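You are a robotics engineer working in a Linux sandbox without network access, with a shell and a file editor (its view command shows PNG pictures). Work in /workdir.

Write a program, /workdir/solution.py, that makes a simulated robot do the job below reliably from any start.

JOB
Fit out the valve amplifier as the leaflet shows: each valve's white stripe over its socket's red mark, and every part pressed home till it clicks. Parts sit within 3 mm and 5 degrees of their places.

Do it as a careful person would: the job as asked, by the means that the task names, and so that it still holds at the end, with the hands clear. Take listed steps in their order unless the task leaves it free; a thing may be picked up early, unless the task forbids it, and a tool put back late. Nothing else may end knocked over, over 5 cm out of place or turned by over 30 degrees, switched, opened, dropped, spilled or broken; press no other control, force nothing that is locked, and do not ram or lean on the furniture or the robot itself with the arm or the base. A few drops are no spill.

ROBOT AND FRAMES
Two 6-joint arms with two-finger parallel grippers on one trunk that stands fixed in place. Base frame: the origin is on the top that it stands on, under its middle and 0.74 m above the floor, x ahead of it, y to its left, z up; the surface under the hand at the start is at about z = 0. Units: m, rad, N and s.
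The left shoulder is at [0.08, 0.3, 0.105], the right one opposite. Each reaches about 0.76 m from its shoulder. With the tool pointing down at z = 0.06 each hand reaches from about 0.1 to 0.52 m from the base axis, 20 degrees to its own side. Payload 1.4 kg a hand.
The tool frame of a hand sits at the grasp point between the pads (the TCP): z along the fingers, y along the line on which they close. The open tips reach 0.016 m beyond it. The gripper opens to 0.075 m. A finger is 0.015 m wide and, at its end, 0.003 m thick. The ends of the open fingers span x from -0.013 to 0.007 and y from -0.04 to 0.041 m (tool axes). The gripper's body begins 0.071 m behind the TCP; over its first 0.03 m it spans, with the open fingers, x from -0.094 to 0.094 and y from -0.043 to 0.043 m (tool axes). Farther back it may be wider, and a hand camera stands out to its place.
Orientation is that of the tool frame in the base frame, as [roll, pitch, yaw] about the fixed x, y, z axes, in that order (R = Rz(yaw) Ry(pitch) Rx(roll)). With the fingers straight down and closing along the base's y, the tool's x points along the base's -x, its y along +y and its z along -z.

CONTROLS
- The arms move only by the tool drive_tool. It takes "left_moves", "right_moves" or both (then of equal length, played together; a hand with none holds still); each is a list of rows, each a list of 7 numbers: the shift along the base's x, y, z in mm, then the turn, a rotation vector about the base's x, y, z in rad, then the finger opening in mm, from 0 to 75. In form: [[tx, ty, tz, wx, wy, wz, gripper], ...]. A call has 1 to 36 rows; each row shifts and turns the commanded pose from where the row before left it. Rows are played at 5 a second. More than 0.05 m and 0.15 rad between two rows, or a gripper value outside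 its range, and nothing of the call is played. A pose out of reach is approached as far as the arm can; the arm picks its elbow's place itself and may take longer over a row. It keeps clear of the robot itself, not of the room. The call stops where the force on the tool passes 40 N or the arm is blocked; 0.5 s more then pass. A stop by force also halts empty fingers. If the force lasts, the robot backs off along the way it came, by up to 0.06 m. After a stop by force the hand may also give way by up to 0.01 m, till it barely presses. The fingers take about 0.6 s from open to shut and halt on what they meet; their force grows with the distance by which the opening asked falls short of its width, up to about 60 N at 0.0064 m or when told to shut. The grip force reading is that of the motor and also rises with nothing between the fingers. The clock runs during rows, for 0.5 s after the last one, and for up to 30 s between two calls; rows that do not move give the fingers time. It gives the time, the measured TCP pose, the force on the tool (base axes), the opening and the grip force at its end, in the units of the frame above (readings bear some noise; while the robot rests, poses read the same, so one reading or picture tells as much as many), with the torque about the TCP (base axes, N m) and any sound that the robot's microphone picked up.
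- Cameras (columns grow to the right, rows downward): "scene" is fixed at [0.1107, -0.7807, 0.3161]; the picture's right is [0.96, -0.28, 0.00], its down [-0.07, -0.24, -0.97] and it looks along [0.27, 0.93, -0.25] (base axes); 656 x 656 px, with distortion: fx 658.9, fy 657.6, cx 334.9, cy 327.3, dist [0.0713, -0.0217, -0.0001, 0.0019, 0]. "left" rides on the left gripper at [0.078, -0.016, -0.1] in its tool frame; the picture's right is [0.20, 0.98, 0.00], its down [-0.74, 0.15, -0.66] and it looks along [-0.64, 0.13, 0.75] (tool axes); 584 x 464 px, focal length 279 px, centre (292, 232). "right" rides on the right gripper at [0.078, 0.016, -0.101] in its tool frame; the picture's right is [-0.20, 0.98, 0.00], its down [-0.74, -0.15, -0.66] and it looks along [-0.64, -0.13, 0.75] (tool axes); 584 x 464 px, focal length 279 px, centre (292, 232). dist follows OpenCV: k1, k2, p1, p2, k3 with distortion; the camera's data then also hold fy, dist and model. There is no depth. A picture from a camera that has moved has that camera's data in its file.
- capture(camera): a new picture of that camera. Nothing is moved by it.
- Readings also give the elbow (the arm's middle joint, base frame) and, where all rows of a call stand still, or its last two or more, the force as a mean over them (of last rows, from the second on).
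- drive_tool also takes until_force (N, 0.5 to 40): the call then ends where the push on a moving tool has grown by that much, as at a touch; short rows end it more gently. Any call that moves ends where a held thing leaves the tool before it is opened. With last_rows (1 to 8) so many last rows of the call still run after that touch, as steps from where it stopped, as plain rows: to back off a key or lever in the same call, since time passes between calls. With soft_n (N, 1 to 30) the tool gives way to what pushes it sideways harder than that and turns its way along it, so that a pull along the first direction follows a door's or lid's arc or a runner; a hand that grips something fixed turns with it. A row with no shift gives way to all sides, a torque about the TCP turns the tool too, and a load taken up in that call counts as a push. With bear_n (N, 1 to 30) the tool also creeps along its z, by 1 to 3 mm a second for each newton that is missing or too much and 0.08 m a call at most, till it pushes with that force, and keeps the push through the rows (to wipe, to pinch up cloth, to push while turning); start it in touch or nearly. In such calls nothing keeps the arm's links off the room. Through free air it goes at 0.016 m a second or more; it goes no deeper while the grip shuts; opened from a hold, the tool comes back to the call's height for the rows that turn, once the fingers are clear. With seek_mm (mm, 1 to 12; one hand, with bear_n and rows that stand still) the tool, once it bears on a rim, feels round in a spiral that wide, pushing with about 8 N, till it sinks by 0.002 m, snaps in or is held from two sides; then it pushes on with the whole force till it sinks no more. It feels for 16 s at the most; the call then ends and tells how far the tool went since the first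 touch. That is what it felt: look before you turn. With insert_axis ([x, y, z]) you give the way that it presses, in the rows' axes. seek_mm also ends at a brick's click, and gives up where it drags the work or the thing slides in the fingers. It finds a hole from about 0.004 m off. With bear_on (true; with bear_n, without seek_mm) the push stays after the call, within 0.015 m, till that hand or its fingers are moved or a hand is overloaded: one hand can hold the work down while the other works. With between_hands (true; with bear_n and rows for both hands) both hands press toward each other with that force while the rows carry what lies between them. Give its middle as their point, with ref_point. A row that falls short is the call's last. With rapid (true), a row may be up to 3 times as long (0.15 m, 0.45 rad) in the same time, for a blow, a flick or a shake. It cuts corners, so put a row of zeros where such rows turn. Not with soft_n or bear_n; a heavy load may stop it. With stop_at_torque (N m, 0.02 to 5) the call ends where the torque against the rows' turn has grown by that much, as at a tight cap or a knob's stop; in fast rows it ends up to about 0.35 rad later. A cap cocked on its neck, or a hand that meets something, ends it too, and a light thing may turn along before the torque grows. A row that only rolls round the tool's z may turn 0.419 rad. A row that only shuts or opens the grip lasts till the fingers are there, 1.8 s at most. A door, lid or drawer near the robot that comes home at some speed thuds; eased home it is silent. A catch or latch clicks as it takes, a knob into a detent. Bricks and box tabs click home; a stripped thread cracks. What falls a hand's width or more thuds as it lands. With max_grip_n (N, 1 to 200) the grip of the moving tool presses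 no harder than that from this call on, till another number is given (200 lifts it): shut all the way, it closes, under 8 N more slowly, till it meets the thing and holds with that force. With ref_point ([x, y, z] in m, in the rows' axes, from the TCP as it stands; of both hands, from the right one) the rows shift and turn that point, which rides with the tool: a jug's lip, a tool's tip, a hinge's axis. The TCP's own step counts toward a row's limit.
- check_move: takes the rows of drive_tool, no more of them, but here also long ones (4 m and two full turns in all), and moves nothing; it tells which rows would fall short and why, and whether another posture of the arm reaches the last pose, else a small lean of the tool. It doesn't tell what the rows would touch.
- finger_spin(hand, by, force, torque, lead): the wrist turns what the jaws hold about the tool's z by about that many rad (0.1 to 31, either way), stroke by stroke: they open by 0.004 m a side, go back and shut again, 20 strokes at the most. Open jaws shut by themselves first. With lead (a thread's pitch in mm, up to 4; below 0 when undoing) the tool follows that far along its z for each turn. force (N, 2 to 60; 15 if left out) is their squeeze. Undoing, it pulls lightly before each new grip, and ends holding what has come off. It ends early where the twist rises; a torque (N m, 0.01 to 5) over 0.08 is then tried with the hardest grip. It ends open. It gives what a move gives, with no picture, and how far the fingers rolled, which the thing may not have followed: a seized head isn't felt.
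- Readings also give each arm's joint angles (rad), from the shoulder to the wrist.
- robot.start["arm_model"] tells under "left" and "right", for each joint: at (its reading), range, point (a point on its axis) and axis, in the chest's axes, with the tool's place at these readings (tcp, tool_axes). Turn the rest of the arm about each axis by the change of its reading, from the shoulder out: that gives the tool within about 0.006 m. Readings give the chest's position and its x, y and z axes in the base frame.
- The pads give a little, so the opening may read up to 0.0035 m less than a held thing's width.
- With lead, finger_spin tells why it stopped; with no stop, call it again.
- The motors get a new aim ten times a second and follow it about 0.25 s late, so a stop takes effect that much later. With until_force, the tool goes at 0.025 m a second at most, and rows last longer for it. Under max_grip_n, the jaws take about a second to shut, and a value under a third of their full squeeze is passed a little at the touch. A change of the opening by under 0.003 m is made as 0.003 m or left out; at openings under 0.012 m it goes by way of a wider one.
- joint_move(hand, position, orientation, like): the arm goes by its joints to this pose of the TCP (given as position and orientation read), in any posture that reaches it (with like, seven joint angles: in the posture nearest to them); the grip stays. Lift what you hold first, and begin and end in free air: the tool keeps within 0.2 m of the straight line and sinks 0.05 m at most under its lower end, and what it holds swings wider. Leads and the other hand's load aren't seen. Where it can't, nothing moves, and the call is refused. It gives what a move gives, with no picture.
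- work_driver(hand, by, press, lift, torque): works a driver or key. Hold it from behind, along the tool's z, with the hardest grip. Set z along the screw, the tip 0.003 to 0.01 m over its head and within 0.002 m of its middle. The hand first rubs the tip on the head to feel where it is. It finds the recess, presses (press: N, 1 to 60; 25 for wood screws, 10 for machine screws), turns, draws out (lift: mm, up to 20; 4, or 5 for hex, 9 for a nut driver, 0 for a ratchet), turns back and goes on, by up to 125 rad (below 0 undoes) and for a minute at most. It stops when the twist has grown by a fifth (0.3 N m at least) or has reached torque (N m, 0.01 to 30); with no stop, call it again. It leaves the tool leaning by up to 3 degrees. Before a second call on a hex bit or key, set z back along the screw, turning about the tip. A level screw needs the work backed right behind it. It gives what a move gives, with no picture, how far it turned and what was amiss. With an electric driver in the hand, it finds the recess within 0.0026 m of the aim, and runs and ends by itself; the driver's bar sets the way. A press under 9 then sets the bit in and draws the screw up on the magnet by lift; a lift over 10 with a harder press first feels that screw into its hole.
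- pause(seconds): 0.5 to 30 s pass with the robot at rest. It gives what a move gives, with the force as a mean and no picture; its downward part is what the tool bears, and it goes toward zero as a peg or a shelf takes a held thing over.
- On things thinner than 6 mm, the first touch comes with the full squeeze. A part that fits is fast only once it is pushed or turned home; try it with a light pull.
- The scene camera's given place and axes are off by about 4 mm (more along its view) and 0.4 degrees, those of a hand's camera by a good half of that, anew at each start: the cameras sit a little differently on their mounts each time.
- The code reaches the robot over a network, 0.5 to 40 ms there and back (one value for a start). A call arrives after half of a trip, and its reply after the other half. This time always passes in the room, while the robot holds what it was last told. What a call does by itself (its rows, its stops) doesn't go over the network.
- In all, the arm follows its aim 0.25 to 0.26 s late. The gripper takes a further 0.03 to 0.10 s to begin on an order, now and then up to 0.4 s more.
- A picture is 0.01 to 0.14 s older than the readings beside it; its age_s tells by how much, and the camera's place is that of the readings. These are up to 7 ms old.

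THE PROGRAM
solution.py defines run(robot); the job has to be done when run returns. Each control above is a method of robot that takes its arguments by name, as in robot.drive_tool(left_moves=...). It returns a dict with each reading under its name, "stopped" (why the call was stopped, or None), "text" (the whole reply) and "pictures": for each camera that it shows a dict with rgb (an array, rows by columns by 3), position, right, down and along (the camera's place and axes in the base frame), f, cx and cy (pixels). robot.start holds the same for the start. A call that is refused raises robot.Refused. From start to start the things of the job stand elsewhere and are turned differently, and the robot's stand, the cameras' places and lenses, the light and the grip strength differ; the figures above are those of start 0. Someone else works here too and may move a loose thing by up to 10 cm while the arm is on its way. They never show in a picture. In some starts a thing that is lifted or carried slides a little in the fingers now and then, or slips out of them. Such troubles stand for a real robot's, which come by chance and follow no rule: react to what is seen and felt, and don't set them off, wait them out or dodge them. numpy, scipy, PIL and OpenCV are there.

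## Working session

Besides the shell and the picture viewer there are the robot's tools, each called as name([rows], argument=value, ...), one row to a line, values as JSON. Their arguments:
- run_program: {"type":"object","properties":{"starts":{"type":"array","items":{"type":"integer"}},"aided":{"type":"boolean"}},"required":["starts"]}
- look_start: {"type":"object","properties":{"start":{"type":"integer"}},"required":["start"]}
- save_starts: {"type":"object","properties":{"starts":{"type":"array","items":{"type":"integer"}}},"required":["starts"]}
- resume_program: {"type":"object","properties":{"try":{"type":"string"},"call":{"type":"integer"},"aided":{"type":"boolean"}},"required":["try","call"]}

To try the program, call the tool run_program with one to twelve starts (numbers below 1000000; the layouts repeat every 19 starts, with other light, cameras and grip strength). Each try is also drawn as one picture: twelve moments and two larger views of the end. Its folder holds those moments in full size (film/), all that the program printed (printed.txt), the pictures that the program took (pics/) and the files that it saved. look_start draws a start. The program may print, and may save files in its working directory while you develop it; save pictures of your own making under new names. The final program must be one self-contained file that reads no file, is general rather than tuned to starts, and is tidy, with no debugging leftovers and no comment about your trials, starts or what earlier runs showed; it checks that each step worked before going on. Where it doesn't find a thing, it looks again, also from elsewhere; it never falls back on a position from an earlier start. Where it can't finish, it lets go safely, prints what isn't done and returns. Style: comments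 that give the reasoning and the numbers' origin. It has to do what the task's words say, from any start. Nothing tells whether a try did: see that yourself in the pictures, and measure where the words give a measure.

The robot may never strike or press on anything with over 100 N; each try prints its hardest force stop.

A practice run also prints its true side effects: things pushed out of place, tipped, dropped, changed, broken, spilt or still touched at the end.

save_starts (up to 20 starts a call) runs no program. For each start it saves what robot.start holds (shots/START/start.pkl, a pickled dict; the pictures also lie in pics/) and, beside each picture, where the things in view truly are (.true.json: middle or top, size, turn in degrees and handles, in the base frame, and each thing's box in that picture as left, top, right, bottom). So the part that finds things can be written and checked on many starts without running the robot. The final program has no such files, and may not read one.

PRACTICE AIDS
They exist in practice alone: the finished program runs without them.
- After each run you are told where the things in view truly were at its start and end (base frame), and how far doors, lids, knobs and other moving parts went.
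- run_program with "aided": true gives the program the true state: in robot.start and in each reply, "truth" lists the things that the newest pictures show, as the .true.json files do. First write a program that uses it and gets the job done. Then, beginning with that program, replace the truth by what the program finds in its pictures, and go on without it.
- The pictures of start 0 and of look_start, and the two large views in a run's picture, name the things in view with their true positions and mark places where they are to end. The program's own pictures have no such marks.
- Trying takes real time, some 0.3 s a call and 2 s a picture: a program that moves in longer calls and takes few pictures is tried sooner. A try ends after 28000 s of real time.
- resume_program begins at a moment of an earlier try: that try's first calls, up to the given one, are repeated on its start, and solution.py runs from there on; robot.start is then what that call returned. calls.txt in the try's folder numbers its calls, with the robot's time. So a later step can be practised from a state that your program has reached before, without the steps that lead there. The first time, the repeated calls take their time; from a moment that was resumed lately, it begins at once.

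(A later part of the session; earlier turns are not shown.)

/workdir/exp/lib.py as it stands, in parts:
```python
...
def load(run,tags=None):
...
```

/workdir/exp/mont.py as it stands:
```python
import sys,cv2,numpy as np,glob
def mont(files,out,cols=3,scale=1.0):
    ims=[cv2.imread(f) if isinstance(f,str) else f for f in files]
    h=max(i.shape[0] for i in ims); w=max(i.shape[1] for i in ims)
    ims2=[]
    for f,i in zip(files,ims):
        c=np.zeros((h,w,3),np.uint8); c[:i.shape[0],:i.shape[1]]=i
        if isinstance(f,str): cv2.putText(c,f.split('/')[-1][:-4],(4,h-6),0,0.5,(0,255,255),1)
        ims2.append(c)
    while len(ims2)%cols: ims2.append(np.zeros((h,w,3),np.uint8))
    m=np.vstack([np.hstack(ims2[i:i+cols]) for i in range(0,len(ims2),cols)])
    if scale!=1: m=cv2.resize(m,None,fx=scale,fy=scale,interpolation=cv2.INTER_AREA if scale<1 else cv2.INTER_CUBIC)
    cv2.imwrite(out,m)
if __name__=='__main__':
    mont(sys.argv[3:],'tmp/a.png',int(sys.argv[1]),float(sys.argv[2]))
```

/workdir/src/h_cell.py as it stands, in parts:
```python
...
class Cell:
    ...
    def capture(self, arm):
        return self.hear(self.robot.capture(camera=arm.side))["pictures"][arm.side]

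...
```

```bash
cd /workdir && python3 - <<'E'
import pickle
m=pickle.load(open('runs/020_start0/moves.pkl','rb'))
for n,k,r in m:
    if n in (198,199,200,201):
        print(n,k); print(r['text'][:1500]); print()
        for t in r.get('truth',[]):
            if 'guard' in t['name']: print(t)
E
python3 exp/mont.py 2 0.6 runs/020_start0/ov_194.jpg runs/020_start0/ov_197.jpg; ls runs/020_start0/pics | sed -n 1,400p | tr '\n' ' ' | cut -c1-1500
```

```text
000_left.json 000_left.png 000_right.json 000_right.png 000_scene.json 000_scene.png 005_left.json 005_left.png 007_right.json 007_right.png 010_left.json 010_left.png 013_left.json 013_left.png 015_left.json 015_left.png 019_right.json 019_right.png 022_right.json 022_right.png 026_left.json 026_left.png 030_right.json 030_right.png 033_right.json 033_right.png 037_left.json 037_left.png 040_left.json 040_left.png 044_right.json 044_right.png 048_right.json 048_right.png 053_left.json 053_left.png 056_left.json 056_left.png 058_left.json 058_left.png 062_right.json 062_right.png 065_right.json 065_right.png 068_left.json 068_left.png 072_right.json 072_right.png 076_left.json 076_left.png 079_left.json 079_left.png 082_left.json 082_left.png 088_left.json 088_left.png 093_left.json 093_left.png 094_right.json 094_right.png 100_left.json 100_left.png 101_right.json 101_right.png 116_left.json 116_left.png 119_left.json 119_left.png 124_left.json 124_left.png 129_left.json 129_left.png 130_right.json 130_right.png 134_left.json 134_left.png 135_right.json 135_right.png 151_left.json 151_left.png 154_left.json 154_left.png 158_left.json 158_left.png 163_left.json 163_left.png 164_right.json 164_right.png 170_left.json 170_left.png 171_right.json 171_right.png 185_right.json 185_right.png 189_right.json 189_right.png 194_right.json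 194_right.png 198_right.json 198_right.png 199_left.json 199_left.png 207_right.json 207_right.png 208_left.json 208_left.png 225_right.json 225_righ
```

View /workdir/tmp/a.png

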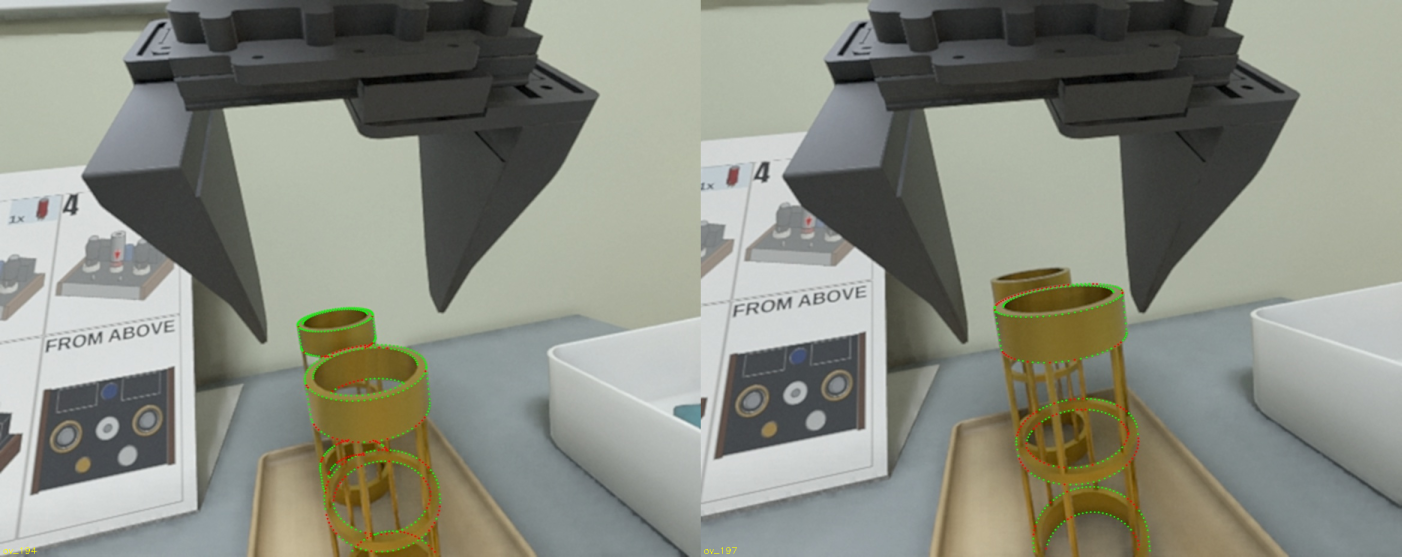

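```bash
cd /workdir && python3 - <<'E'
import pickle
m=pickle.load(open('runs/020_start0/moves.pkl','rb'))
for n,k,r in m:
    if n in (198,199,200,201):
        print(n,k); print(r['text'][:900]); print()
        for t in r.get('truth',[]):
            if 'guard' in t['name']: print(t)
E
ls -la runs/020_start0/ | grep -v ov_; sed -n 1,12p runs/020_start0/calls.txt | cut -c1-200; grep -n "left the" runs/020_start0/calls.txt | cut -c1-300
```

```text
total 169752
drwxr-xr-x  4 agent agent      4096 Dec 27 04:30 .
drwxr-xr-x 33 agent agent      4096 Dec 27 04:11 ..
-rw-r--r--  1 agent agent     11367 Jan  1  1970 calls.txt
drwxr-xr-x  2 agent agent      4096 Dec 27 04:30 film
-rw-r--r--  1 agent agent   1154568 Jan  1  1970 film.png
-rw-r--r--  1 agent agent 134332462 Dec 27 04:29 log.pkl
-rw-r--r--  1 agent agent     54034 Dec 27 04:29 log.txt
-rw-r--r--  1 agent agent   1706490 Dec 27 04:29 moves.pkl
drwxr-xr-x  2 agent agent     12288 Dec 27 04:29 pics
-rw-r--r--  1 agent agent       332 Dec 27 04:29 printed.txt
-rw-r--r--  1 agent agent    102466 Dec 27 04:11 solution.py
1 2.4 s drive_tool
2 4.7 s drive_tool
3 7.3 s drive_tool
4 7.3 s capture
5 9.9 s drive_tool
6 9.9 s capture
7 13.5 s drive_tool
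8 13.6 s capture
9 27.6 s drive_tool
10 27.6 s capture
11 29.9 s drive_tool
12 29.9 s capture
```

```bash
cd /workdir && python3 - <<'E'
import pickle
m=pickle.load(open('runs/020_start0/moves.pkl','rb'))
i=[i for i,(n,k,r) in enumerate(m) if r['stopped']][0]
for n,k,r in m[i-2:i+2]:
        print(n,str(k)[:400]); print(r['text'][:1100].replace('\n',' | ')); print()
        for t in r.get('truth',[]):
            if 'guard' in t['name']: print({a:t[a] for a in t if a in('centre','tilt','yaw')})
E
```

```text
drive_tool {'right_moves': [[0.39958263097433777, -0.37121965736691687, -8.261678175363718, -0.002245331539172865, 0.002800054168635814, 0.00033502301187594933, 71.4], [0.0, 0.0, 0.0, 0.0, 0.0, 0.0, 71.4]]}
time: 425.6 | left_position: [0.264, 0.4, 0.2684] | left_orientation: [3.124, 0.522, -2.738] | left_wrist_force: [0.0, -0.8, -0.3] | left_moment: [-0.01, -0.01, -0.01] | left_gripper_width: 0.0003 | left_finger_force: 0.1 | left_joint angles: [-0.454, -0.318, 0.0, 1.527, 1.41, 1.562, -0.044] | left_elbow: [0.0041, 0.2729, 0.3558] | right_position: [0.4417, -0.2714, 0.1111] | right_orientation: [-3.136, 0.691, 3.14] | right_wrist_force: [0.9, -0.6, 0.2] | right_moment: [0.01, 0.01, -0.01] | right_gripper_width: 0.0711 | right_finger_force: 0.0 | right_joint angles: [0.096, -0.017, 0.0, 2.005, 0.464, 1.637, 0.075] | right_elbow: [0.075, -0.2989, 0.3689] | right joints allow a turn about the tool's z of: [1.92, -2.094] | chest position: [0.0001, 0.0, 0.105] | chest axes: [[1.0, 0.0, 0.0], [0.0, 1.0, 0.0], [0.0, 0.0, 1.0]]

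{'centre': [0.521, -0.269, 0.062], 'yaw': -88.0, 'tilt': 0}
{'centre': [0.439, -0.272, 0.062], 'yaw': -83.0, 'tilt': 0}
{'centre': [0.411, -0.273, 0.007], 'yaw': -88.0, 'tilt': 0}
drive_tool {'right_moves': [[0.0, 0.0, 0.0, 0.0, 0.0, 0.0, 0.0], [0.0, 0.0, 0.0, 0.0, 0.0, 0.0, 0.0]], 'max_grip_n': 45.0}
time: 427.1 | left_position: [0.264, 0.4, 0.2684] | left_orientation: [3.124, 0.522, -2.738] | left_wrist_force: [-0.4, 0.1, -1.2] | left_mean force: [-0.01, -0.37, -0.95] | left_moment: [0.01, -0.03, -0.02] | left_gripper_width: 0.0003 | left_finger_force: 0.1 | left_joint angles: [-0.454, -0.318, 0.0, 1.527, 1.41, 1.562, -0.044] | left_elbow: [0.0041, 0.2729, 0.3558] | right_position: [0.4419, -0.2724, 0.1107] | right_orientation: [-3.131, 0.695, 3.14] | right_wrist_force: [3.0, 0.0, 1.0] | right_mean force: [0.44, -0.14, 0.66] | right_moment: [-0.03, 0.08, 0.01] | right_gripper_width: 0.0486 | right_finger_force: 41.6 | right_joint angles: [0.094, -0.017, 0.0, 2.009, 0.459, 1.642, 0.075] | right_elbow: [0.075, -0.2989, 0.3689] | right joints allow a turn about the tool's z of: [1.92, -2.094] | chest position: [0.0001, 0.0, 0.105] | chest axes: [[1.0, 0.0, 0.0], [0.0, 1.0, 0.0], [0.0, 0.0, 1.0]]

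{'centre': [0.521, -0.269, 0.062], 'yaw': -88.0, 'tilt': 0}
{'centre': [0.439, -0.272, 0.062], 'yaw': -83.0, 'tilt': 0}
{'centre': [0.411, -0.273, 0.007], 'yaw': -88.0, 'tilt': 0}
drive_tool {'right_moves': [[0.2362012659778978, -0.27854660692677724, 10.081721674242178, -0.0018395843532005296, -0.002856476200820022, -0.004306906109058963, 0.0], [-0.08305501464594967, -0.011422864743704242, 10.01192324858674, -1.0890730345157262e-07, 8.535423501429439e-08, -5.393440400032623e-09, 0.0], [-0.08296395878076845, -0.011408235961740676, 10.0080512098078, -1.080989385417063e-07, 7.39066579224
time: 428.5 | left_position: [0.264, 0.4, 0.2685] | left_orientation: [3.124, 0.522, -2.738] | left_wrist_force: [0.1, 0.0, -0.3] | left_moment: [0.02, -0.03, -0.04] | left_gripper_width: 0.0003 | left_finger_force: 0.1 | left_joint angles: [-0.454, -0.318, 0.0, 1.527, 1.41, 1.562, -0.044] | left_elbow: [0.0041, 0.2729, 0.3558] | right_position: [0.4425, -0.2731, 0.1372] | right_orientation: [-3.126, 0.689, -3.141] | right_wrist_force: [2.5, -0.8, 0.6] | right_moment: [0.04, 0.08, 0.01] | right_gripper_width: 0.0347 | right_finger_force: 0.0 | right_joint angles: [0.094, -0.024, 0.0, 1.908, 0.572, 1.646, 0.073] | right_elbow: [0.074, -0.2991, 0.369] | right joints allow a turn about the tool's z of: [1.92, -2.094] | chest position: [0.0001, 0.0, 0.105] | chest axes: [[1.0, 0.0, 0.0], [0.0, 1.0, 0.0], [0.0, 0.0, 1.0]] | stopped in row 4 (right hand): the held thing left the tool; the commanded pose is now the measured one

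{'centre': [0.521, -0.269, 0.062], 'yaw': -88.0, 'tilt': 0}
{'centre': [0.362, -0.283, 0.036], 'yaw': -92.0, 'tilt': 83}
{'centre': [0.411, -0.273, 0.007], 'yaw': -88.0, 'tilt': 0}
drive_tool {'right_moves': [[-3.904141413478057, -8.344423842105709, 6.30435682772601, -0.0005545706474003066, 0.007190304634793578, -0.018482776755917966, 0.0], [-8.972747624327537, -16.14952398674485, 12.52913474125647, -0.0005786825987801844, 0.014387872564108733, -0.0369372818240298, 0.0], [-13.335360765174775, -19.011922777839473, 15.462065723918421, 0.0002687179475522917, 0.017965102864608798, -0.04615
time: 431.5 | left_position: [0.2642, 0.3998, 0.2684] | left_orientation: [3.126, 0.522, -2.74] | left_wrist_force: [0.7, -0.7, 0.7] | left_moment: [0.0, -0.03, 0.0] | left_gripper_width: 0.0003 | left_finger_force: 0.0 | left_joint angles: [-0.452, -0.318, 0.0, 1.527, 1.41, 1.562, -0.045] | left_elbow: [0.0041, 0.2729, 0.3558] | right_position: [0.2637, -0.3955, 0.2685] | right_orientation: [-3.117, 0.517, 2.71] | right_wrist_force: [0.8, -0.7, -1.4] | right_moment: [0.0, 0.0, -0.01] | right_gripper_width: 0.0 | right_finger_force: 0.1 | right_joint angles: [-0.419, -0.319, 0.0, 1.525, 1.421, 1.6, 0.01] | right_elbow: [0.0029, -0.274, 0.3562] | right joints allow a turn about the tool's z of: [2.269, -2.269] | chest position: [0.0001, 0.0, 0.105] | chest axes: [[1.0, 0.0, 0.0], [0.0, 1.0, 0.0], [0.0, 0.0, 1.0]]

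{'centre': [0.521, -0.269, 0.062], 'yaw': -88.0, 'tilt': 0}
{'centre': [0.367, -0.296, 0.028], 'yaw': -91.0, 'tilt': 90}
{'centre': [0.411, -0.273, 0.007], 'yaw': -88.0, 'tilt': 0}
```

```bash
cd /workdir && sed -n 57,100p runs/020_start0/log.txt | cut -c1-170; cat exp/lib.py; cat exp/rp6.py
```

```text
  evid brass  10 0.31 [238. 298.]
  see #15 r brass kno 0.80 50  sur [ 2.5 12.8 -4.4 -0.1 -0.  -0.1] [239.1 303.1   1.6] y0.0 l0.0 | T [242. 302.   4.] -93.0 0
  see #30 l brass kno 0.88 21  sur [ 0.8 -5.7  0.4 -0.1  0.1  0. ] [239.7 298.6   2.4] y0.0 l0.0 | T [242. 302.   4.] -93.0 0
  see #17 r brass kno 0.81 41  sur [-2.   5.1 -1.3 -0.4 -0.1  0.1] [239.4 299.    2.8] y-0.0 l0.0 | T [242. 302.   4.] -93.0 0
  evid silver 10 0.05 [ 175. -257.]
  #31 l 9 [263.7 403.9 267.3] F [-0.4 -1.7 -1.5] w0.0 
  #32 r 26 [ 78.6  21.2 195.4] F [ 0.6 -1.3  0.5] w0.0 
  see #33 r amplifier 0.79 172  sur [ 1.7 -2.1  3.1 -0.2  0.1  0.1] [290.8  32.6   0.1] y-39.6 l0.1 | T [295.  37.   0.] -40.0 0
  evid silver 11 0.05 [ 175. -257.]
  #34 r 9 [  21.  -102.4  218.4] F [0.6 1.4 1.1] w0.0 
  #35 r 3 [  19.4 -102.1  198.4] F [0.4 1.4 0.4] w0.0 
  see #36 r amplifier 0.83 27  sur [0.8 0.7 1.  0.  0.1 0. ] [290.9  32.7   0.1] y-39.6 l0.1 | T [295.  37.   0.] -40.0 0
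  evid silver 12 0.05 [ 175. -257.]
  #37 r 3 [  19.5 -102.4  218.9] F [-0.3 -0.4 -0.8] w0.0 
  #38 r 28 [ 264.9 -393.7  266.8] F [-0.2 -0.1 -0.4] w0.0 
  #39 l 17 [ 73.  100.1 192.1] F [ 0.3 -0.1  0.8] w0.0 
  see #40 l amplifier 0.84 513  sur [-0.1  0.1  0.1 -0.   0.1 -0.2] [290.9  32.6   0.1] y-39.6 l0.1 | T [295.  37.   0.] -40.0 0
  evid silver 13 0.09 [ 175. -257.]
  #41 l 10 [246.   39.7 194.1] F [-0.8  0.2 -0.9] w0.0 
  see #42 l amplifier 0.88 460  sur [-0.5 -0.1  0.2  0.1 -0.1  0.1] [290.9  32.7   0.1] y-39.6 l0.1 | T [295.  37.   0.] -40.0 0
  evid silver 14 0.13 [ 175. -257.]
  #43 l 14 [ 79.4 -20.9 193.4] F [ 0.5 -0.4  0.4] w0.0 
  evid silver 15 0.19 [ 175. -257.]
  #45 l 26 [265.1 400.6 267. ] F [0.3 0.1 0.5] w0.0 
  #46 r 20 [ 80.9  22.3 199.1] F [ 0.4 -0.2  0.7] w0.0 
  see #47 r amplifier 0.81 573  sur [0.3 1.2 0.4 0.3 0.6 0.1] [290.9  32.7   0.1] y-39.6 l0.1 | T [295.  37.   0.] -40.0 0
  evid silver 16 0.19 [ 175. -257.]
  #48 r 21 [ 249.2 -375.9  196.7] F [ 0.5 -0.4  0.9] w0.0 
  evid silver 17 0.19 [ 175. -257.]
  #50 r 9 [ 265.7 -394.1  267.8] F [-0.4  1.1 -0.3] w0.0 
  #51 l 19 [149.5  52.9 196.2] F [ 0.5 -0.6  1.1] w0.0 
  see #52 l amplifier 0.86 547  sur [-0.2  0.   0.5  0.  -0.1  0.1] [290.9  32.7   0.1] y-39.6 l0.1 | T [295.  37.   0.] -40.0 0
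  evid silver 18 0.24 [ 175. -257.]
  #53 l 19 [263.4 402.  266.9] F [0.3 0.3 1.4] w0.0 
  #54 r 19 [  19.8 -101.7  198.9] F [0.8 0.2 0.8] w0.0 
  see #55 r amplifier 0.72 558  sur [ 0.4  1.2 -0.3  0.   0.3  0.1] [291.   32.7   0.1] y-39.5 l0.1 | T [295.  37.   0.] -40.0 0
  evid silver 19 0.24 [ 175. -257.]
  #56 r 19 [ 262.4 -392.5  267.9] F [-0.4  1.  -0.9] w0.0 
  #57 l 20 [ 79.2 -19.  195.3] F [ 0.2  0.7 -0.9] w0.0 
  see #58 l amplifier 0.88 529  sur [-0.8 -0.   0.4 -0.1  0.1 -0.1] [291.   32.8   0.1] y-39.6 l0.1 | T [295.  37.   0.] -40.0 0
  evid silver 20 0.34 [ 175. -257.]
  see #58 l silver kn 0.58 45  sur [ 2.7 -4.7 -0.8 -0.3 -0.   0.1] [ 176.5 -259.8    2.1] y0.0 l0.0 | T [ 182. -258.    0.] -162.0 0
  see #20 l silver kn 0.53 41  sur [ 0.5 -2.7 -1.9 -0.2 -0.1 -0. ] [ 176.7 -260.4    1.6] y0.0 l0.0 | T [ 182. -258.    0.] -162.0 0
  see #44 l silver kn 0.48 37  sur [ 1.  -2.6 -2.8 -0.2  0.1  0. ] [ 177.  -261.1    1. ] y0.0 l0.1 | T [ 182. -258.    0.] -162.0 0
import glob,sys,pickle
sys.path.insert(0,'/workdir/exp')
from mont import mont
for _f in sorted(glob.glob('/workdir/src/[a-z]_*.py')):
    exec(compile(open(_f).read(),_f,'exec'))
np.set_printoptions(precision=3,suppress=True,linewidth=200)
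def overlay(picture,items,S=2,crop=None,flip=False,gamma=0.7):
    im=cv2.resize(((picture.rgb[...,::-1]/255)**gamma*255).astype(np.uint8),None,fx=S,fy=S,interpolation=cv2.INTER_CUBIC)
    allp=[]
    for table,place in items:
        s=EdgeSearch(picture,table,place,3)
        if not len(s.points): continue
        gap,tr=s.pull(s.shift(place),0.8)
        for p,t in zip(s.pixels,tr):
            cv2.circle(im,tuple(np.rint(((p+0.5)*S-0.5)*8).astype(int)),8,(0,255,0) if t>0.6 else (0,0,255),-1,cv2.LINE_AA,3)
        allp.append(s.pixels)
    if crop is True and allp:
        p=np.vstack(allp); lo=np.maximum(p.min(0)-12,0); hi=p.max(0)+12; crop=(*lo,*hi)
    if crop not in (None,True):
        x0,y0,x1,y1=[int(c*S) for c in crop]; im=im[y0:y1,x0:x1]
    return np.ascontiguousarray(im[::-1,::-1]) if flip else im
def read_tool(last,h): return pose(last[h+'_position'],Rotation.from_euler('xyz',last[h+'_orientation']).as_matrix())
def load(run,tags=None):
    out=[]
    for tag,c,r,last in pickle.load(open(glob.glob(f'/workdir/runs/{run}*/log.pkl')[0],'rb')):
        if tags and tag not in tags: continue
        p=Picture(r['pictures'][c]); p.truth=r.get('truth'); p.last=last; p.tag=tag; p.cam=c
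        if c!='scene':
            p.tool=read_tool(last,c); p.mount=inverse(p.tool)@p.read; mask_own_hand(p,p.mount,last[c+'_gripper_width'])
        out.append(p)
    return out
from rp5 import *
def prep(run,count):
    r,cell,shots=replay(run); tr=true_place([t for t in r.truth if t['name']=='valve amplifier'][0],AMPLIFIER)
    amp=cell.amplifier=cell.add(AMPLIFIER,tr,spread_of(np.array([10,10,0.3]),np.array([0.1,0.1,3]))); P=[]
    for p,_ in zip(shots,range(count)): cell.measure(p,amp); P.append(p)
    return r,cell,P,amp.place()@inverse(tr)

import lib
def test(run,K):
    lib.K0,lib.K1,lib.K2=K
    r,cell,P,D=prep(run,15); P=P[3:]
    maps=[EdgeMaps(p,2) for p in P]; res={}
    for kind,z in ((GUARD,4),(LARGE_VALVE,19),(SMALL_VALVE,19),(CAN,4),(BRASS_KNOB,2),(SILVER_KNOB,2)):
        grid=area_of((-0.1,-0.46),(0.6,0.5),0.003)+z*MM*UP
        S=np.array([scan(cell,p,m,kind,grid) for p,m in zip(P,maps)])
        W=np.array([np.minimum(0.35/length(grid-p.camera()[:3,3]),1)**2 for p in P])
        ok=np.ones(grid.shape[:2],bool)
        for t in cell.things:
            for so in t.solids(): ok&=so.distance(grid+0.01*UP)>(kind.widest-4)*MM
        trs=list({tuple(np.round(t['centre'][:2],2)):(D@true_place(t,kind))[:3,3] for t in r.truth if t['name']==NAMES[kind.name]}.values())
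        res[kind.name]=(S.astype(np.float16),W.astype(np.float16),ok,trs)
        for g in trs:
            cell.add(kind,upright(*g),spread_of(3,1))
            if isinstance(kind,Valve): cell.add(STAND,upright(*g[:2],0.004),spread_of(3,1))
    pickle.dump(res,open(f'/workdir/tmp/sc_{run}.pkl','wb'))
if __name__=='__main__':
  for run in RUNS[int(sys.argv[1])::2]: test(run,eval(sys.argv[2]))
```

```bash
cd /workdir && python3 exp/mont.py 2 0.6 runs/020_start0/ov_058.jpg runs/020_start0/ov_020.jpg runs/020_start0/ov_044.jpg runs/020_start0/ov_047.jpg
```

```text
(no output)
```

View /workdir/tmp/a.png

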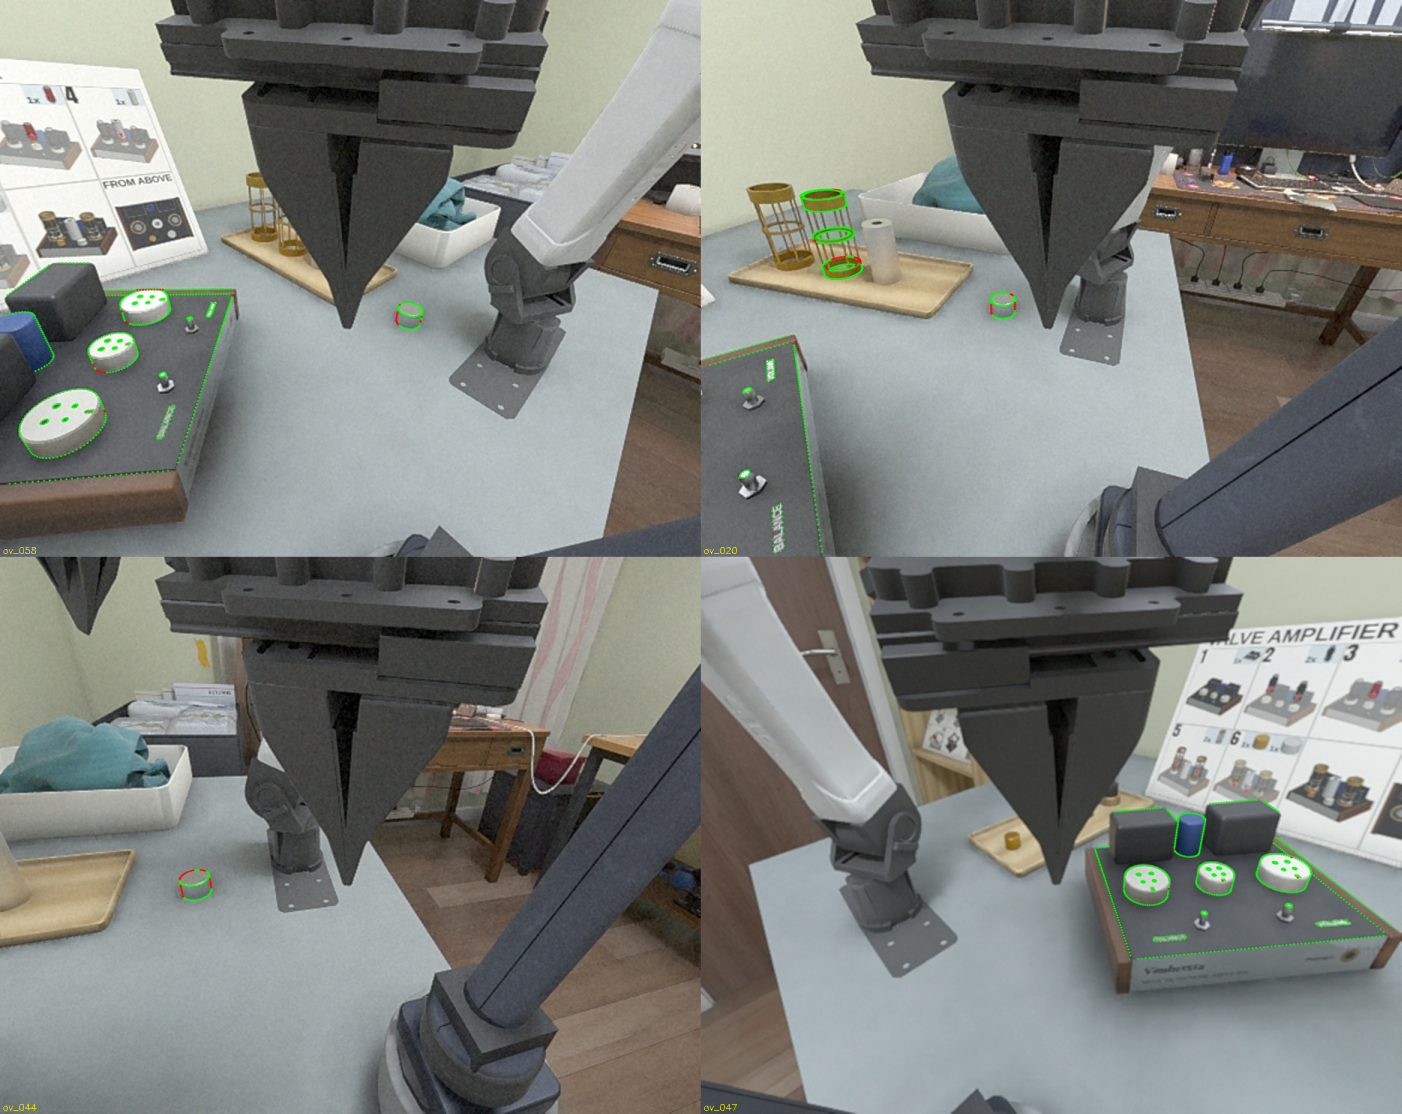

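```bash
cd /workdir && cp solution.py tmp/sol_dev.py && cat > solution.py <<'E'
import numpy as np
def show(r,tag):
    g=[(t['centre'],t['tilt']) for t in r.get('truth',[]) if t['name']=='valve guard' and t['centre'][0]<0.48]
    print(tag,r.get('time'),r.get('right_position'),r.get('right_gripper_width'),r.get('right_finger_force'),r.get('stopped'),g)
def run(robot):
    show(robot.capture(camera='right'),'c')
    for i in range(14):
        r=robot.drive_tool(right_moves=[[0,0,4,0,0,0,0]]); show(r,i)
        if r['stopped']: break
    robot.capture(camera='right')
E
```

```text
(no output)
```

resume_program(try="020_start0", call=199, aided=true)

```text
start 0: the program ran to its end; ended at 437 s after 16 calls; force stops 0; side effects: amp guard is still touched; picture: runs/021_start0/film.png
truly, at the start (base frame, m): valve amplifier middle [0.295, 0.037, 0.048], turned -40.0 degrees; large valve middle [0.457, 0.292, 0.059], turned -93.0 degrees; large valve middle [0.387, 0.295, 0.059], turned -93.0 degrees; small valve middle [0.317, 0.298, 0.044], turned -93.0 degrees; shield can middle [0.366, -0.275, 0.047], turned -88.0 degrees; valve guard middle [0.521, -0.269, 0.062], turned -88.0 degrees; valve guard middle [0.439, -0.273, 0.062], turned -83.0 degrees; volume knob middle [0.182, -0.258, 0.01], turned -162.0 degrees; balance knob middle [0.242, 0.302, 0.014], turned -93.0 degrees; valve tray middle [0.352, 0.297, 0.01], turned -93.0 degrees; guard tray middle [0.411, -0.273, 0.007], turned -88.0 degrees; teal t-shirt middle [0.369, -0.532, 0.05], its own corners (two of the hem, then the upper outer ends) [[0.326, -0.63, 0.006], [0.345, -0.598, 0.005], [0.409, -0.628, 0.035], [0.394, -0.628, 0.008]], the middle of its top edge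 [0.391, -0.473, 0.083], 12% lying open; washing basket middle [0.375, -0.528, 0.035], turned 180.0 degrees; amplifier leaflet middle [0.62, 0.05, 0.133], turned -90.0 degrees
truly, at the end (base frame, m): valve amplifier middle [0.295, 0.037, 0.048], turned -40.0 degrees; large valve middle [0.344, -0.009, 0.102], turned -40.0 degrees; large valve middle [0.24, 0.077, 0.102], turned -40.0 degrees; small valve middle [0.292, 0.034, 0.087], turned -40.0 degrees; shield can middle [0.292, 0.034, 0.089], turned -37.0 degrees; valve guard middle [0.521, -0.269, 0.062], turned -88.0 degrees; valve guard middle [0.437, -0.273, 0.109], turned -82.0 degrees; volume knob middle [0.182, -0.258, 0.01], turned -162.0 degrees; balance knob middle [0.242, 0.302, 0.014], turned -93.0 degrees; guard tray middle [0.411, -0.273, 0.007], turned -88.0 degrees; teal t-shirt middle [0.369, -0.532, 0.05], its own corners (two of the hem, then the upper outer ends) [[0.326, -0.63, 0.006], [0.345, -0.598, 0.005], [0.409, -0.628, 0.035], [0.394, -0.628, 0.008]], the middle of its top edge [0.391, -0.473, 0.083], 12% lying open; valve tray middle [0.352, 0.297, 0.01], turned -93.0 degrees; washing basket middle [0.375, -0.528, 0.035], turned 180.0 degrees; amplifier leaflet middle [0.62, 0.05, 0.133], turned -90.0 degrees
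c None None None None None [([0.439, -0.272, 0.062], 0)]
0 427.9 [0.4415, -0.2729, 0.1107] 0.0486 41.3 None [([0.439, -0.273, 0.062], 0)]
1 428.6 [0.4401, -0.2731, 0.1128] 0.0486 41.4 None [([0.437, -0.273, 0.064], 1)]
2 429.3 [0.4394, -0.273, 0.1159] 0.0486 41.2 None [([0.436, -0.273, 0.067], 1)]
3 430.0 [0.44, -0.2732, 0.1201] 0.0497 0.7 None [([0.437, -0.273, 0.07], 0)]
4 430.8 [0.4395, -0.2731, 0.1235] 0.0486 40.7 None [([0.437, -0.273, 0.071], 0)]
5 431.5 [0.4393, -0.2737, 0.1278] 0.0486 40.7 None [([0.436, -0.273, 0.075], 1)]
6 432.2 [0.4397, -0.2729, 0.1325] 0.0486 40.9 None [([0.437, -0.273, 0.08], 0)]
7 432.9 [0.4407, -0.2733, 0.1376] 0.0486 40.5 None [([0.438, -0.273, 0.085], 0)]
8 433.7 [0.4406, -0.2729, 0.1405] 0.0486 40.7 None [([0.438, -0.273, 0.088], 0)]
9 434.4 [0.4405, -0.274, 0.1448] 0.0486 40.7 None [([0.438, -0.273, 0.092], 0)]
10 435.1 [0.4395, -0.2723, 0.1488] 0.0486 40.9 None [([0.437, -0.273, 0.096], 0)]
11 435.9 [0.44, -0.2731, 0.1537] 0.0486 40.9 None [([0.437, -0.273, 0.101], 0)]
12 436.6 [0.4401, -0.2727, 0.1576] 0.0486 40.9 None [([0.437, -0.273, 0.105], 0)]
13 437.3 [0.4401, -0.2732, 0.1613] 0.0486 40.4 None [([0.437, -0.273, 0.109], 0)]
```

```bash
cd /workdir && cat > solution.py <<'E'
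import numpy as np
def show(r,tag):
    g=[(t['centre'],t['tilt']) for t in r.get('truth',[]) if t['name']=='valve guard' and t['centre'][0]<0.48]
    print(tag,r.get('time'),r.get('right_position'),r.get('right_gripper_width'),r.get('right_finger_force'),r.get('stopped'),g)
def run(robot):
    for i in range(14):
        r=robot.drive_tool(right_moves=[[0,0,10 if i<8 else 0,0,0,0,0]]*(1 if i<8 else 10)); show(r,i)
        if r['stopped']: break
    for i in range(40):
        r=robot.drive_tool(right_moves=[[0,10*(-1)**i,0,0,0,0,0]]*3)
        if r['stopped'] or i%4==0: show(r,i)
        if r['stopped']: break
E
```

```text
(no output)
```

resume_program(try="020_start0", call=199, aided=true)

```text
start 0: the program ran to its end; ended at 493 s after 54 calls; force stops 0; side effects: amp guard is still touched; picture: runs/022_start0/film.png
truly, at the start (base frame, m): valve amplifier middle [0.295, 0.037, 0.048], turned -40.0 degrees; large valve middle [0.457, 0.292, 0.059], turned -93.0 degrees; large valve middle [0.387, 0.295, 0.059], turned -93.0 degrees; small valve middle [0.317, 0.298, 0.044], turned -93.0 degrees; shield can middle [0.366, -0.275, 0.047], turned -88.0 degrees; valve guard middle [0.521, -0.269, 0.062], turned -88.0 degrees; valve guard middle [0.439, -0.273, 0.062], turned -83.0 degrees; volume knob middle [0.182, -0.258, 0.01], turned -162.0 degrees; balance knob middle [0.242, 0.302, 0.014], turned -93.0 degrees; valve tray middle [0.352, 0.297, 0.01], turned -93.0 degrees; guard tray middle [0.411, -0.273, 0.007], turned -88.0 degrees; teal t-shirt middle [0.369, -0.532, 0.05], its own corners (two of the hem, then the upper outer ends) [[0.326, -0.63, 0.006], [0.345, -0.598, 0.005], [0.409, -0.628, 0.035], [0.394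, -0.628, 0.008]], the middle of its top edge [0.391, -0.473, 0.083], 12% lying open; washing basket middle [0.375, -0.528, 0.035], turned 180.0 degrees; amplifier leaflet middle [0.62, 0.05, 0.133], turned -90.0 degrees
truly, at the end (base frame, m): valve amplifier middle [0.295, 0.037, 0.048], turned -40.0 degrees; large valve middle [0.344, -0.009, 0.102], turned -40.0 degrees; large valve middle [0.24, 0.077, 0.102], turned -40.0 degrees; shield can middle [0.292, 0.034, 0.089], turned -37.0 degrees; valve guard middle [0.521, -0.269, 0.062], turned -88.0 degrees; valve guard middle [0.438, -0.271, 0.138], turned -83.0 degrees; volume knob middle [0.182, -0.258, 0.01], turned -162.0 degrees; balance knob middle [0.242, 0.302, 0.014], turned -93.0 degrees; guard tray middle [0.411, -0.273, 0.007], turned -88.0 degrees; valve tray middle [0.352, 0.297, 0.01], turned -93.0 degrees; teal t-shirt middle [0.369, -0.532, 0.05], its own corners (two of the hem, then the upper outer ends) [[0.326, -0.63, 0.006], [0.345, -0.598, 0.005], [0.409, -0.628, 0.035], [0.394, -0.628, 0.008]], the middle of its top edge [0.391, -0.473, 0.083], 12% lying open; washing basket middle [0.375, -0.528, 0.035], turned 180.0 degrees; amplifier leaflet middle [0.62, 0.05, 0.133], turned -90.0 degrees
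0 427.8 [0.4402, -0.2736, 0.1151] 0.0486 41.1 None [([0.437, -0.273, 0.066], 1)]
1 428.6 [0.4393, -0.2724, 0.1227] 0.0486 41.3 None [([0.436, -0.273, 0.074], 1)]
2 429.3 [0.4392, -0.2722, 0.1336] 0.0486 41.9 None [([0.436, -0.273, 0.085], 1)]
3 430.0 [0.4398, -0.2725, 0.1447] 0.0486 41.7 None [([0.437, -0.273, 0.096], 1)]
4 430.7 [0.4402, -0.2733, 0.1542] 0.0486 41.0 None [([0.437, -0.273, 0.106], 1)]
5 431.4 [0.4403, -0.2733, 0.1653] 0.0486 41.3 None [([0.437, -0.273, 0.117], 1)]
6 432.2 [0.4405, -0.2732, 0.1767] 0.0486 41.9 None [([0.438, -0.273, 0.128], 0)]
7 432.9 [0.4415, -0.2735, 0.188] 0.0486 41.5 None [([0.439, -0.273, 0.139], 0)]
8 435.4 [0.4415, -0.2734, 0.1881] 0.0486 42.0 None [([0.439, -0.273, 0.14], 0)]
9 438.0 [0.4415, -0.2734, 0.1881] 0.0486 42.1 None [([0.439, -0.273, 0.14], 0)]
10 440.5 [0.4416, -0.2734, 0.1881] 0.0486 41.7 None [([0.439, -0.273, 0.14], 0)]
11 443.0 [0.4416, -0.2734, 0.1882] 0.0486 41.5 None [([0.439, -0.273, 0.14], 0)]
12 445.5 [0.4416, -0.2734, 0.1882] 0.0486 41.7 None [([0.439, -0.273, 0.14], 0)]
13 448.1 [0.4417, -0.2734, 0.1882] 0.0486 41.9 None [([0.439, -0.273, 0.14], 0)]
0 449.2 [0.4403, -0.245, 0.1871] 0.0486 41.2 None [([0.437, -0.245, 0.139], 1)]
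4 453.7 [0.4399, -0.2444, 0.1876] 0.0486 41.5 None [([0.437, -0.245, 0.139], 1)]
8 458.2 [0.4391, -0.2442, 0.1883] 0.0486 41.5 None [([0.436, -0.245, 0.14], 1)]
12 462.7 [0.4406, -0.244, 0.1879] 0.0486 41.2 None [([0.438, -0.244, 0.139], 1)]
16 467.2 [0.4397, -0.2429, 0.1875] 0.0486 41.6 None [([0.437, -0.243, 0.139], 1)]
20 471.7 [0.4393, -0.2439, 0.1885] 0.0486 41.4 None [([0.436, -0.244, 0.14], 1)]
24 476.2 [0.4396, -0.2444, 0.1882] 0.0486 41.9 None [([0.437, -0.245, 0.14], 1)]
28 480.7 [0.4388, -0.2443, 0.1846] 0.0486 41.6 None [([0.436, -0.245, 0.136], 1)]
32 485.2 [0.4407, -0.2443, 0.1895] 0.0486 41.5 None [([0.438, -0.245, 0.141], 1)]
36 489.8 [0.4391, -0.2445, 0.1866] 0.0486 42.1 None [([0.436, -0.245, 0.138], 1)]
```

```bash
cd /workdir && cat > solution.py <<'E'
import numpy as np
def guard(r):
    return [t for t in r['truth'] if t['name']=='valve guard' and t['centre'][0]<0.48][0]
def run(robot):
    def go(d,g,n=1,rest=0):
        return robot.drive_tool(right_moves=[[*map(float,np.array(d)/n),0,0,0,g]]*n+[[0,0,0,0,0,0,g]]*rest)
    r=go([0,0,0],0)
    for cycle in range(14):
        rel0=None
        for d,n in (([0,0,0],1),([0,0,30],3),([0,0,60],3),([-60,0,0],3),([60,0,0],3),([0,0,-60],3)):
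            r=go(d,0,n,1); g=guard(r); rel=(np.array(g['centre'])-r['right_position'])*1e3
            if rel0 is None: rel0=rel
            if abs(rel[2]-rel0[2])>2 or r['stopped'] or r['right_finger_force']<30: print(cycle,d,r['time'],np.round(rel-rel0),g['tilt'],r['right_gripper_width'],r['right_finger_force'],r['stopped'],r.get('heard')); rel0=rel
            if r['stopped']: break
        if g['tilt']>30: break
        if not r['stopped']: r=go([0,0,62-g['centre'][2]*1e3-1],0,3,1)
        r=go([0,0,0],71,1,1)
        for i in range(2):
            g=guard(r); d=(np.array(g['centre'])+[0.003,0,0.034]-r['right_position'])*1e3
            r=go(d,71,4,1)
        r=robot.drive_tool(right_moves=[[0,0,0,0,0,0,0]]*2,max_grip_n=45)
    print('cycles',cycle,guard(r)['centre'],guard(r)['tilt'])
E
```

```text
(no output)
```

resume_program(try="020_start0", call=199, aided=true)

```text
start 0: the program crashed; ended at 537 s after 82 calls; force stops 0; side effects: amp guard is still touched; picture: runs/023_start0/film.png
truly, at the start (base frame, m): valve amplifier middle [0.295, 0.037, 0.048], turned -40.0 degrees; large valve middle [0.457, 0.292, 0.059], turned -93.0 degrees; large valve middle [0.387, 0.295, 0.059], turned -93.0 degrees; small valve middle [0.317, 0.298, 0.044], turned -93.0 degrees; shield can middle [0.366, -0.275, 0.047], turned -88.0 degrees; valve guard middle [0.521, -0.269, 0.062], turned -88.0 degrees; valve guard middle [0.439, -0.273, 0.062], turned -83.0 degrees; volume knob middle [0.182, -0.258, 0.01], turned -162.0 degrees; balance knob middle [0.242, 0.302, 0.014], turned -93.0 degrees; valve tray middle [0.352, 0.297, 0.01], turned -93.0 degrees; guard tray middle [0.411, -0.273, 0.007], turned -88.0 degrees; teal t-shirt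 middle [0.369, -0.532, 0.05], its own corners (two of the hem, then the upper outer ends) [[0.326, -0.63, 0.006], [0.345, -0.598, 0.005], [0.409, -0.628, 0.035], [0.394, -0.628, 0.008]], the middle of its top edge [0.391, -0.473, 0.083], 12% lying open; washing basket middle [0.375, -0.528, 0.035], turned 180.0 degrees; amplifier leaflet middle [0.62, 0.05, 0.133], turned -90.0 degrees
truly, at the end (base frame, m): valve amplifier middle [0.295, 0.037, 0.048], turned -40.0 degrees; large valve middle [0.344, -0.009, 0.102], turned -40.0 degrees; large valve middle [0.24, 0.077, 0.102], turned -40.0 degrees; shield can middle [0.292, 0.034, 0.089], turned -37.0 degrees; valve guard middle [0.51, -0.267, 0.033], turned -89.0 degrees; valve guard middle [0.486, -0.27, 0.114], turned -70.0 degrees; volume knob middle [0.182, -0.258, 0.01], turned -162.0 degrees; balance knob middle [0.242, 0.302, 0.014], turned -93.0 degrees; guard tray middle [0.411, -0.273, 0.007], turned -88.0 degrees; teal t-shirt middle [0.369, -0.532, 0.05], its own corners (two of the hem, then the upper outer ends) [[0.326, -0.63, 0.006], [0.345, -0.598, 0.005], [0.409, -0.628, 0.035], [0.394, -0.628, 0.008]], the middle of its top edge [0.391, -0.473, 0.083], 12% lying open; washing basket middle [0.375, -0.528, 0.035], turned 180.0 degrees; valve tray middle [0.352, 0.297, 0.01], turned -93.0 degrees; amplifier leaflet middle [0.62, 0.05, 0.133], turned -90.0 degrees
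5 [0, 0, 30] 503.6 [ -0.  -0. -20.] 1 0.0469 41.5 None None
5 [0, 0, 60] 505.4 [ 13.  -0. -70.] 2 0.0059 0.0 stopped in row 4 (right hand): the held thing left the tool; the commanded pose is now the measured one None
7 [-60, 0, 0] 531.6 [ 57.  -1. -87.] 13 0.0462 40.6 None None
7 [60, 0, 0] 532.9 [-48.   2.  87.] 12 0.0462 41.3 None None
Traceback (most recent call last):
  File "solution.py", line 19, in run
    g=guard(r); d=(np.array(g['centre'])+[0.003,0,0.034]-r['right_position'])*1e3
  File "solution.py", line 3, in guard
    return [t for t in r['truth'] if t['name']=='valve guard' and t['centre'][0]<0.48][0]
           ~~~~~~~~~~~~~~~~~~~~~~~~~~~~~~~~~~~~~~~~~~~~~~~~~~~~~~~~~~~~~~~~~~~~~~~~~~~^^^
IndexError: list index out of range
```

```bash
cd /workdir && for d in runs/0[01]*; do [ -f $d/log.txt ] && echo $d $(grep -c "^=====" $d/log.txt) $(grep -c "left the" $d/log.txt) $(grep -c snap $d/log.txt); done; ls runs/ | tr '\n' ' '
```

```text
runs/008_start7 0 0 0
runs/009_start7 0 0 1
runs/010_start0 0 0 0
runs/010_start9 0 0 0
runs/011_start10 1 0 0
runs/012_start10 0 0 0
runs/012_start14 0 0 0
runs/012_start3 0 0 0
runs/013_start10 7 1 4
runs/014_start10 0 0 0
runs/015_start10 4 0 3
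runs/016_start10 8 0 7
runs/017_start20 0 0 0
runs/018_start20 0 0 0
runs/019_start20 0 0 0
runs/019_start22 0 0 0
runs/019_start24 0 0 0
runs/019_start27 0 0 0
runs/019_start31 0 0 0
runs/019_start33 0 0 0
runs/019_start36 0 0 0
002_start4 003_start7 004_start6 005_start9 006_start0 007_start0 007_start11 007_start5 007_start9 008_start7 009_start7 010_start0 010_start9 011_start10 012_start10 012_start14 012_start3 013_start10 014_start10 015_start10 016_start10 017_start20 018_start20 019_start20 019_start22 019_start24 019_start27 019_start31 019_start33 019_start36 020_start0 021_start0 022_start0 023_start0 
```

```bash
cd /workdir && cat > solution.py <<'E'
import numpy as np
def run(robot):
    last=[np.array([0.439,-0.272,0.062])]
    def guard(r):
        g=min([t for t in r['truth'] if t['name']=='valve guard'],key=lambda t:np.linalg.norm(np.array(t['centre'])-last[0])); last[0]=np.array(g['centre']); return g
    def go(d,g,n=1,rest=0):
        return robot.drive_tool(right_moves=[[*map(float,np.array(d)/n),0,0,0,g]]*n+[[0,0,0,0,0,0,g]]*rest)
    r=go([0,0,0],0)
    for cycle in range(22):
        rel0=None; t0=r['time']; trace=False
        for d in [[0,0,0]]+[[0,0,7]]*6+[[0,0,20]]*2+[[-40,0,0],[40,0,0],[0,0,-40]]:
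            r=go(d,0); g=guard(r); rel=(np.array(g['centre'])-r['right_position'])*1e3
            if rel0 is None: rel0=rel
            if abs(rel[2]-rel0[2])>1.7 or r['stopped'] or r['right_finger_force']<35 or trace:
                print(cycle,'t%.1f'%(r['time']-t0),'tcp',r['right_position'][2],'z',g['centre'][2],np.round(rel-rel0),g['tilt'],r['right_gripper_width'],r['right_finger_force'],bool(r['stopped']),r.get('heard')); rel0=rel; trace=r['right_finger_force']<35
            if r['stopped']: break
        if g['tilt']>30: break
        if not r['stopped']: r=go([0,0,62-g['centre'][2]*1e3-1],0,3,1)
        r=go([0,0,0],73,1,2)
        for i in range(3):
            g=guard(r); d=(np.array(g['centre'])+[0.003,0,0.030]-r['right_position'])*1e3
            if i==0: d[2]=0
            r=go(d,73,4,1)
        if guard(r)['tilt']>30: break
        r=robot.drive_tool(right_moves=[[0,0,0,0,0,0,0]]*2,max_grip_n=45)
    print('cycles',cycle,guard(r)['centre'],guard(r)['tilt'])
E
```

```text
(no output)
```

resume_program(try="020_start0", call=199, aided=true)

```text
start 0: the program ran to its end; ended at 819 s after 397 calls; force stops 0; side effects: amp guard is still touched; picture: runs/024_start0/film.png
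truly, at the start (base frame, m): valve amplifier middle [0.295, 0.037, 0.048], turned -40.0 degrees; large valve middle [0.457, 0.292, 0.059], turned -93.0 degrees; large valve middle [0.387, 0.295, 0.059], turned -93.0 degrees; small valve middle [0.317, 0.298, 0.044], turned -93.0 degrees; shield can middle [0.366, -0.275, 0.047], turned -88.0 degrees; valve guard middle [0.521, -0.269, 0.062], turned -88.0 degrees; valve guard middle [0.439, -0.273, 0.062], turned -83.0 degrees; volume knob middle [0.182, -0.258, 0.01], turned -162.0 degrees; balance knob middle [0.242, 0.302, 0.014], turned -93.0 degrees; valve tray middle [0.352, 0.297, 0.01], turned -93.0 degrees; guard tray middle [0.411, -0.273, 0.007], turned -88.0 degrees; teal t-shirt middle [0.369, -0.532, 0.05], its own corners (two of the hem, then the upper outer ends) [[0.326, -0.63, 0.006], [0.345, -0.598, 0.005], [0.409, -0.628, 0.035], [0.394, -0.628, 0.008]], the middle of its top edge [0.391, -0.473, 0.083], 12% lying open; washing basket middle [0.375, -0.528, 0.035], turned 180.0 degrees; amplifier leaflet middle [0.62, 0.05, 0.133], turned -90.0 degrees
truly, at the end (base frame, m): valve amplifier middle [0.295, 0.037, 0.048], turned -40.0 degrees; large valve middle [0.344, -0.009, 0.102], turned -40.0 degrees; large valve middle [0.24, 0.077, 0.102], turned -40.0 degrees; shield can middle [0.292, 0.034, 0.089], turned -37.0 degrees; valve guard middle [0.521, -0.269, 0.062], turned -88.0 degrees; valve guard middle [0.41, -0.268, 0.062], turned -70.0 degrees; volume knob middle [0.182, -0.258, 0.01], turned -162.0 degrees; balance knob middle [0.242, 0.302, 0.014], turned -93.0 degrees; guard tray middle [0.411, -0.273, 0.007], turned -88.0 degrees; teal t-shirt middle [0.369, -0.532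, 0.05], its own corners (two of the hem, then the upper outer ends) [[0.326, -0.63, 0.006], [0.345, -0.598, 0.005], [0.409, -0.628, 0.035], [0.394, -0.628, 0.008]], the middle of its top edge [0.391, -0.473, 0.083], 12% lying open; washing basket middle [0.375, -0.528, 0.035], turned 180.0 degrees; valve tray middle [0.352, 0.297, 0.01], turned -93.0 degrees; amplifier leaflet middle [0.62, 0.05, 0.133], turned -90.0 degrees
7 t1.5 tcp 0.0933 z 0.062 [-2. -0. -2.] 0 0.0493 0.0 False None
7 t2.7 tcp 0.1004 z 0.069 [ 0.  1. -0.] 0 0.0479 41.6 False None
cycles 21 [0.41, -0.268, 0.062] 1
```

```bash
cd /workdir && df -h . | tail -1; du -sh runs; free -g | head -2; cat exp/rp5.py | head -40
```

```text
/dev/vda        252G  2.9G   79G   4% /
1.2G	runs
               total        used        free      shared  buff/cache   available
Mem:               3           0           3           0           0           3
from lib import *
import time
_d=open('/workdir/exp/dev.py').read()
def say(*a): print(*a)
exec(_d[_d.index('U6='):_d.index('_measure=')])
class Rep:
    def __init__(s,run):
        s.pics=pickle.load(open(glob.glob(f'/workdir/runs/{run}/log.pkl')[0],'rb')); n=int(run.split('start')[1])%19
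        s.start=dict(pickle.load(open(f'/workdir/shots/{n}/start.pkl','rb')))
        import json
        for side in ('left','right'):
            j=json.load(open(f'/workdir/runs/{run}/pics/000_{side}.json')); s.start['pictures'][side]={**s.start['pictures'][side],**{k:v for k,v in j.items() if k in s.start['pictures'][side] and k!='rgb'}}
        T={}
        for _,_,r,_ in s.pics:
            for t in r.get('truth') or []: T[t['name'],tuple(np.round(t['centre'],2))]=t
        s.truth=list(T.values())
    def capture(s,camera): return s.cur
def replay(run):
    r=Rep(run); cell=Cell(r)
    def shots():
        for i,(n,cam,reply,last) in enumerate(r.pics):
            arm=cell.arms[cam=='right']; before=[a.read for a in cell.arms]
            cell.take(last); r.cur=reply
            for a,b in zip(cell.arms,before): a.forget(a.read-b)
            if i<2:
                p=Picture(reply['pictures'][cam]); cell.belief.reset(arm.lens,inverse(arm.chain.tool(arm.read))@p.read,LENS_SPREAD)
                cell.find_fingers(arm)
            else: yield cell.look(arm)
    return r,cell,shots()
RUNS=sorted(x.split('/')[-1] for x in glob.glob('/workdir/runs/019*'))
if __name__=='__main__':
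  for run in RUNS:
    r,cell,shots=replay(run); tr=true_place([t for t in r.truth if t['name']=='valve amplifier'][0],AMPLIFIER)
    for _ in range(2):
        p=next(shots); t0=time.time(); maps=EdgeMaps(p,4); grid=area_of((0.12,-0.2),(0.5,0.31),0.008); yaws=np.arange(0,360,6)*DEG
        S=np.array([scan(cell,p,maps,AMPLIFIER,grid,y) for y in yaws]); sc=S[:,0]/(S[:,1]+0.3); out=[]
        for k in range(3):
            i=np.unravel_index(np.argmax(sc),sc.shape); place=upright(*grid[i[1:]],yaws[i[0]])
            seen=inverse(p.camera())@place
            f=search_outline(p,cell.outline(AMPLIFIER,place,p.neighbour),seen,spread_of(10,3))
```

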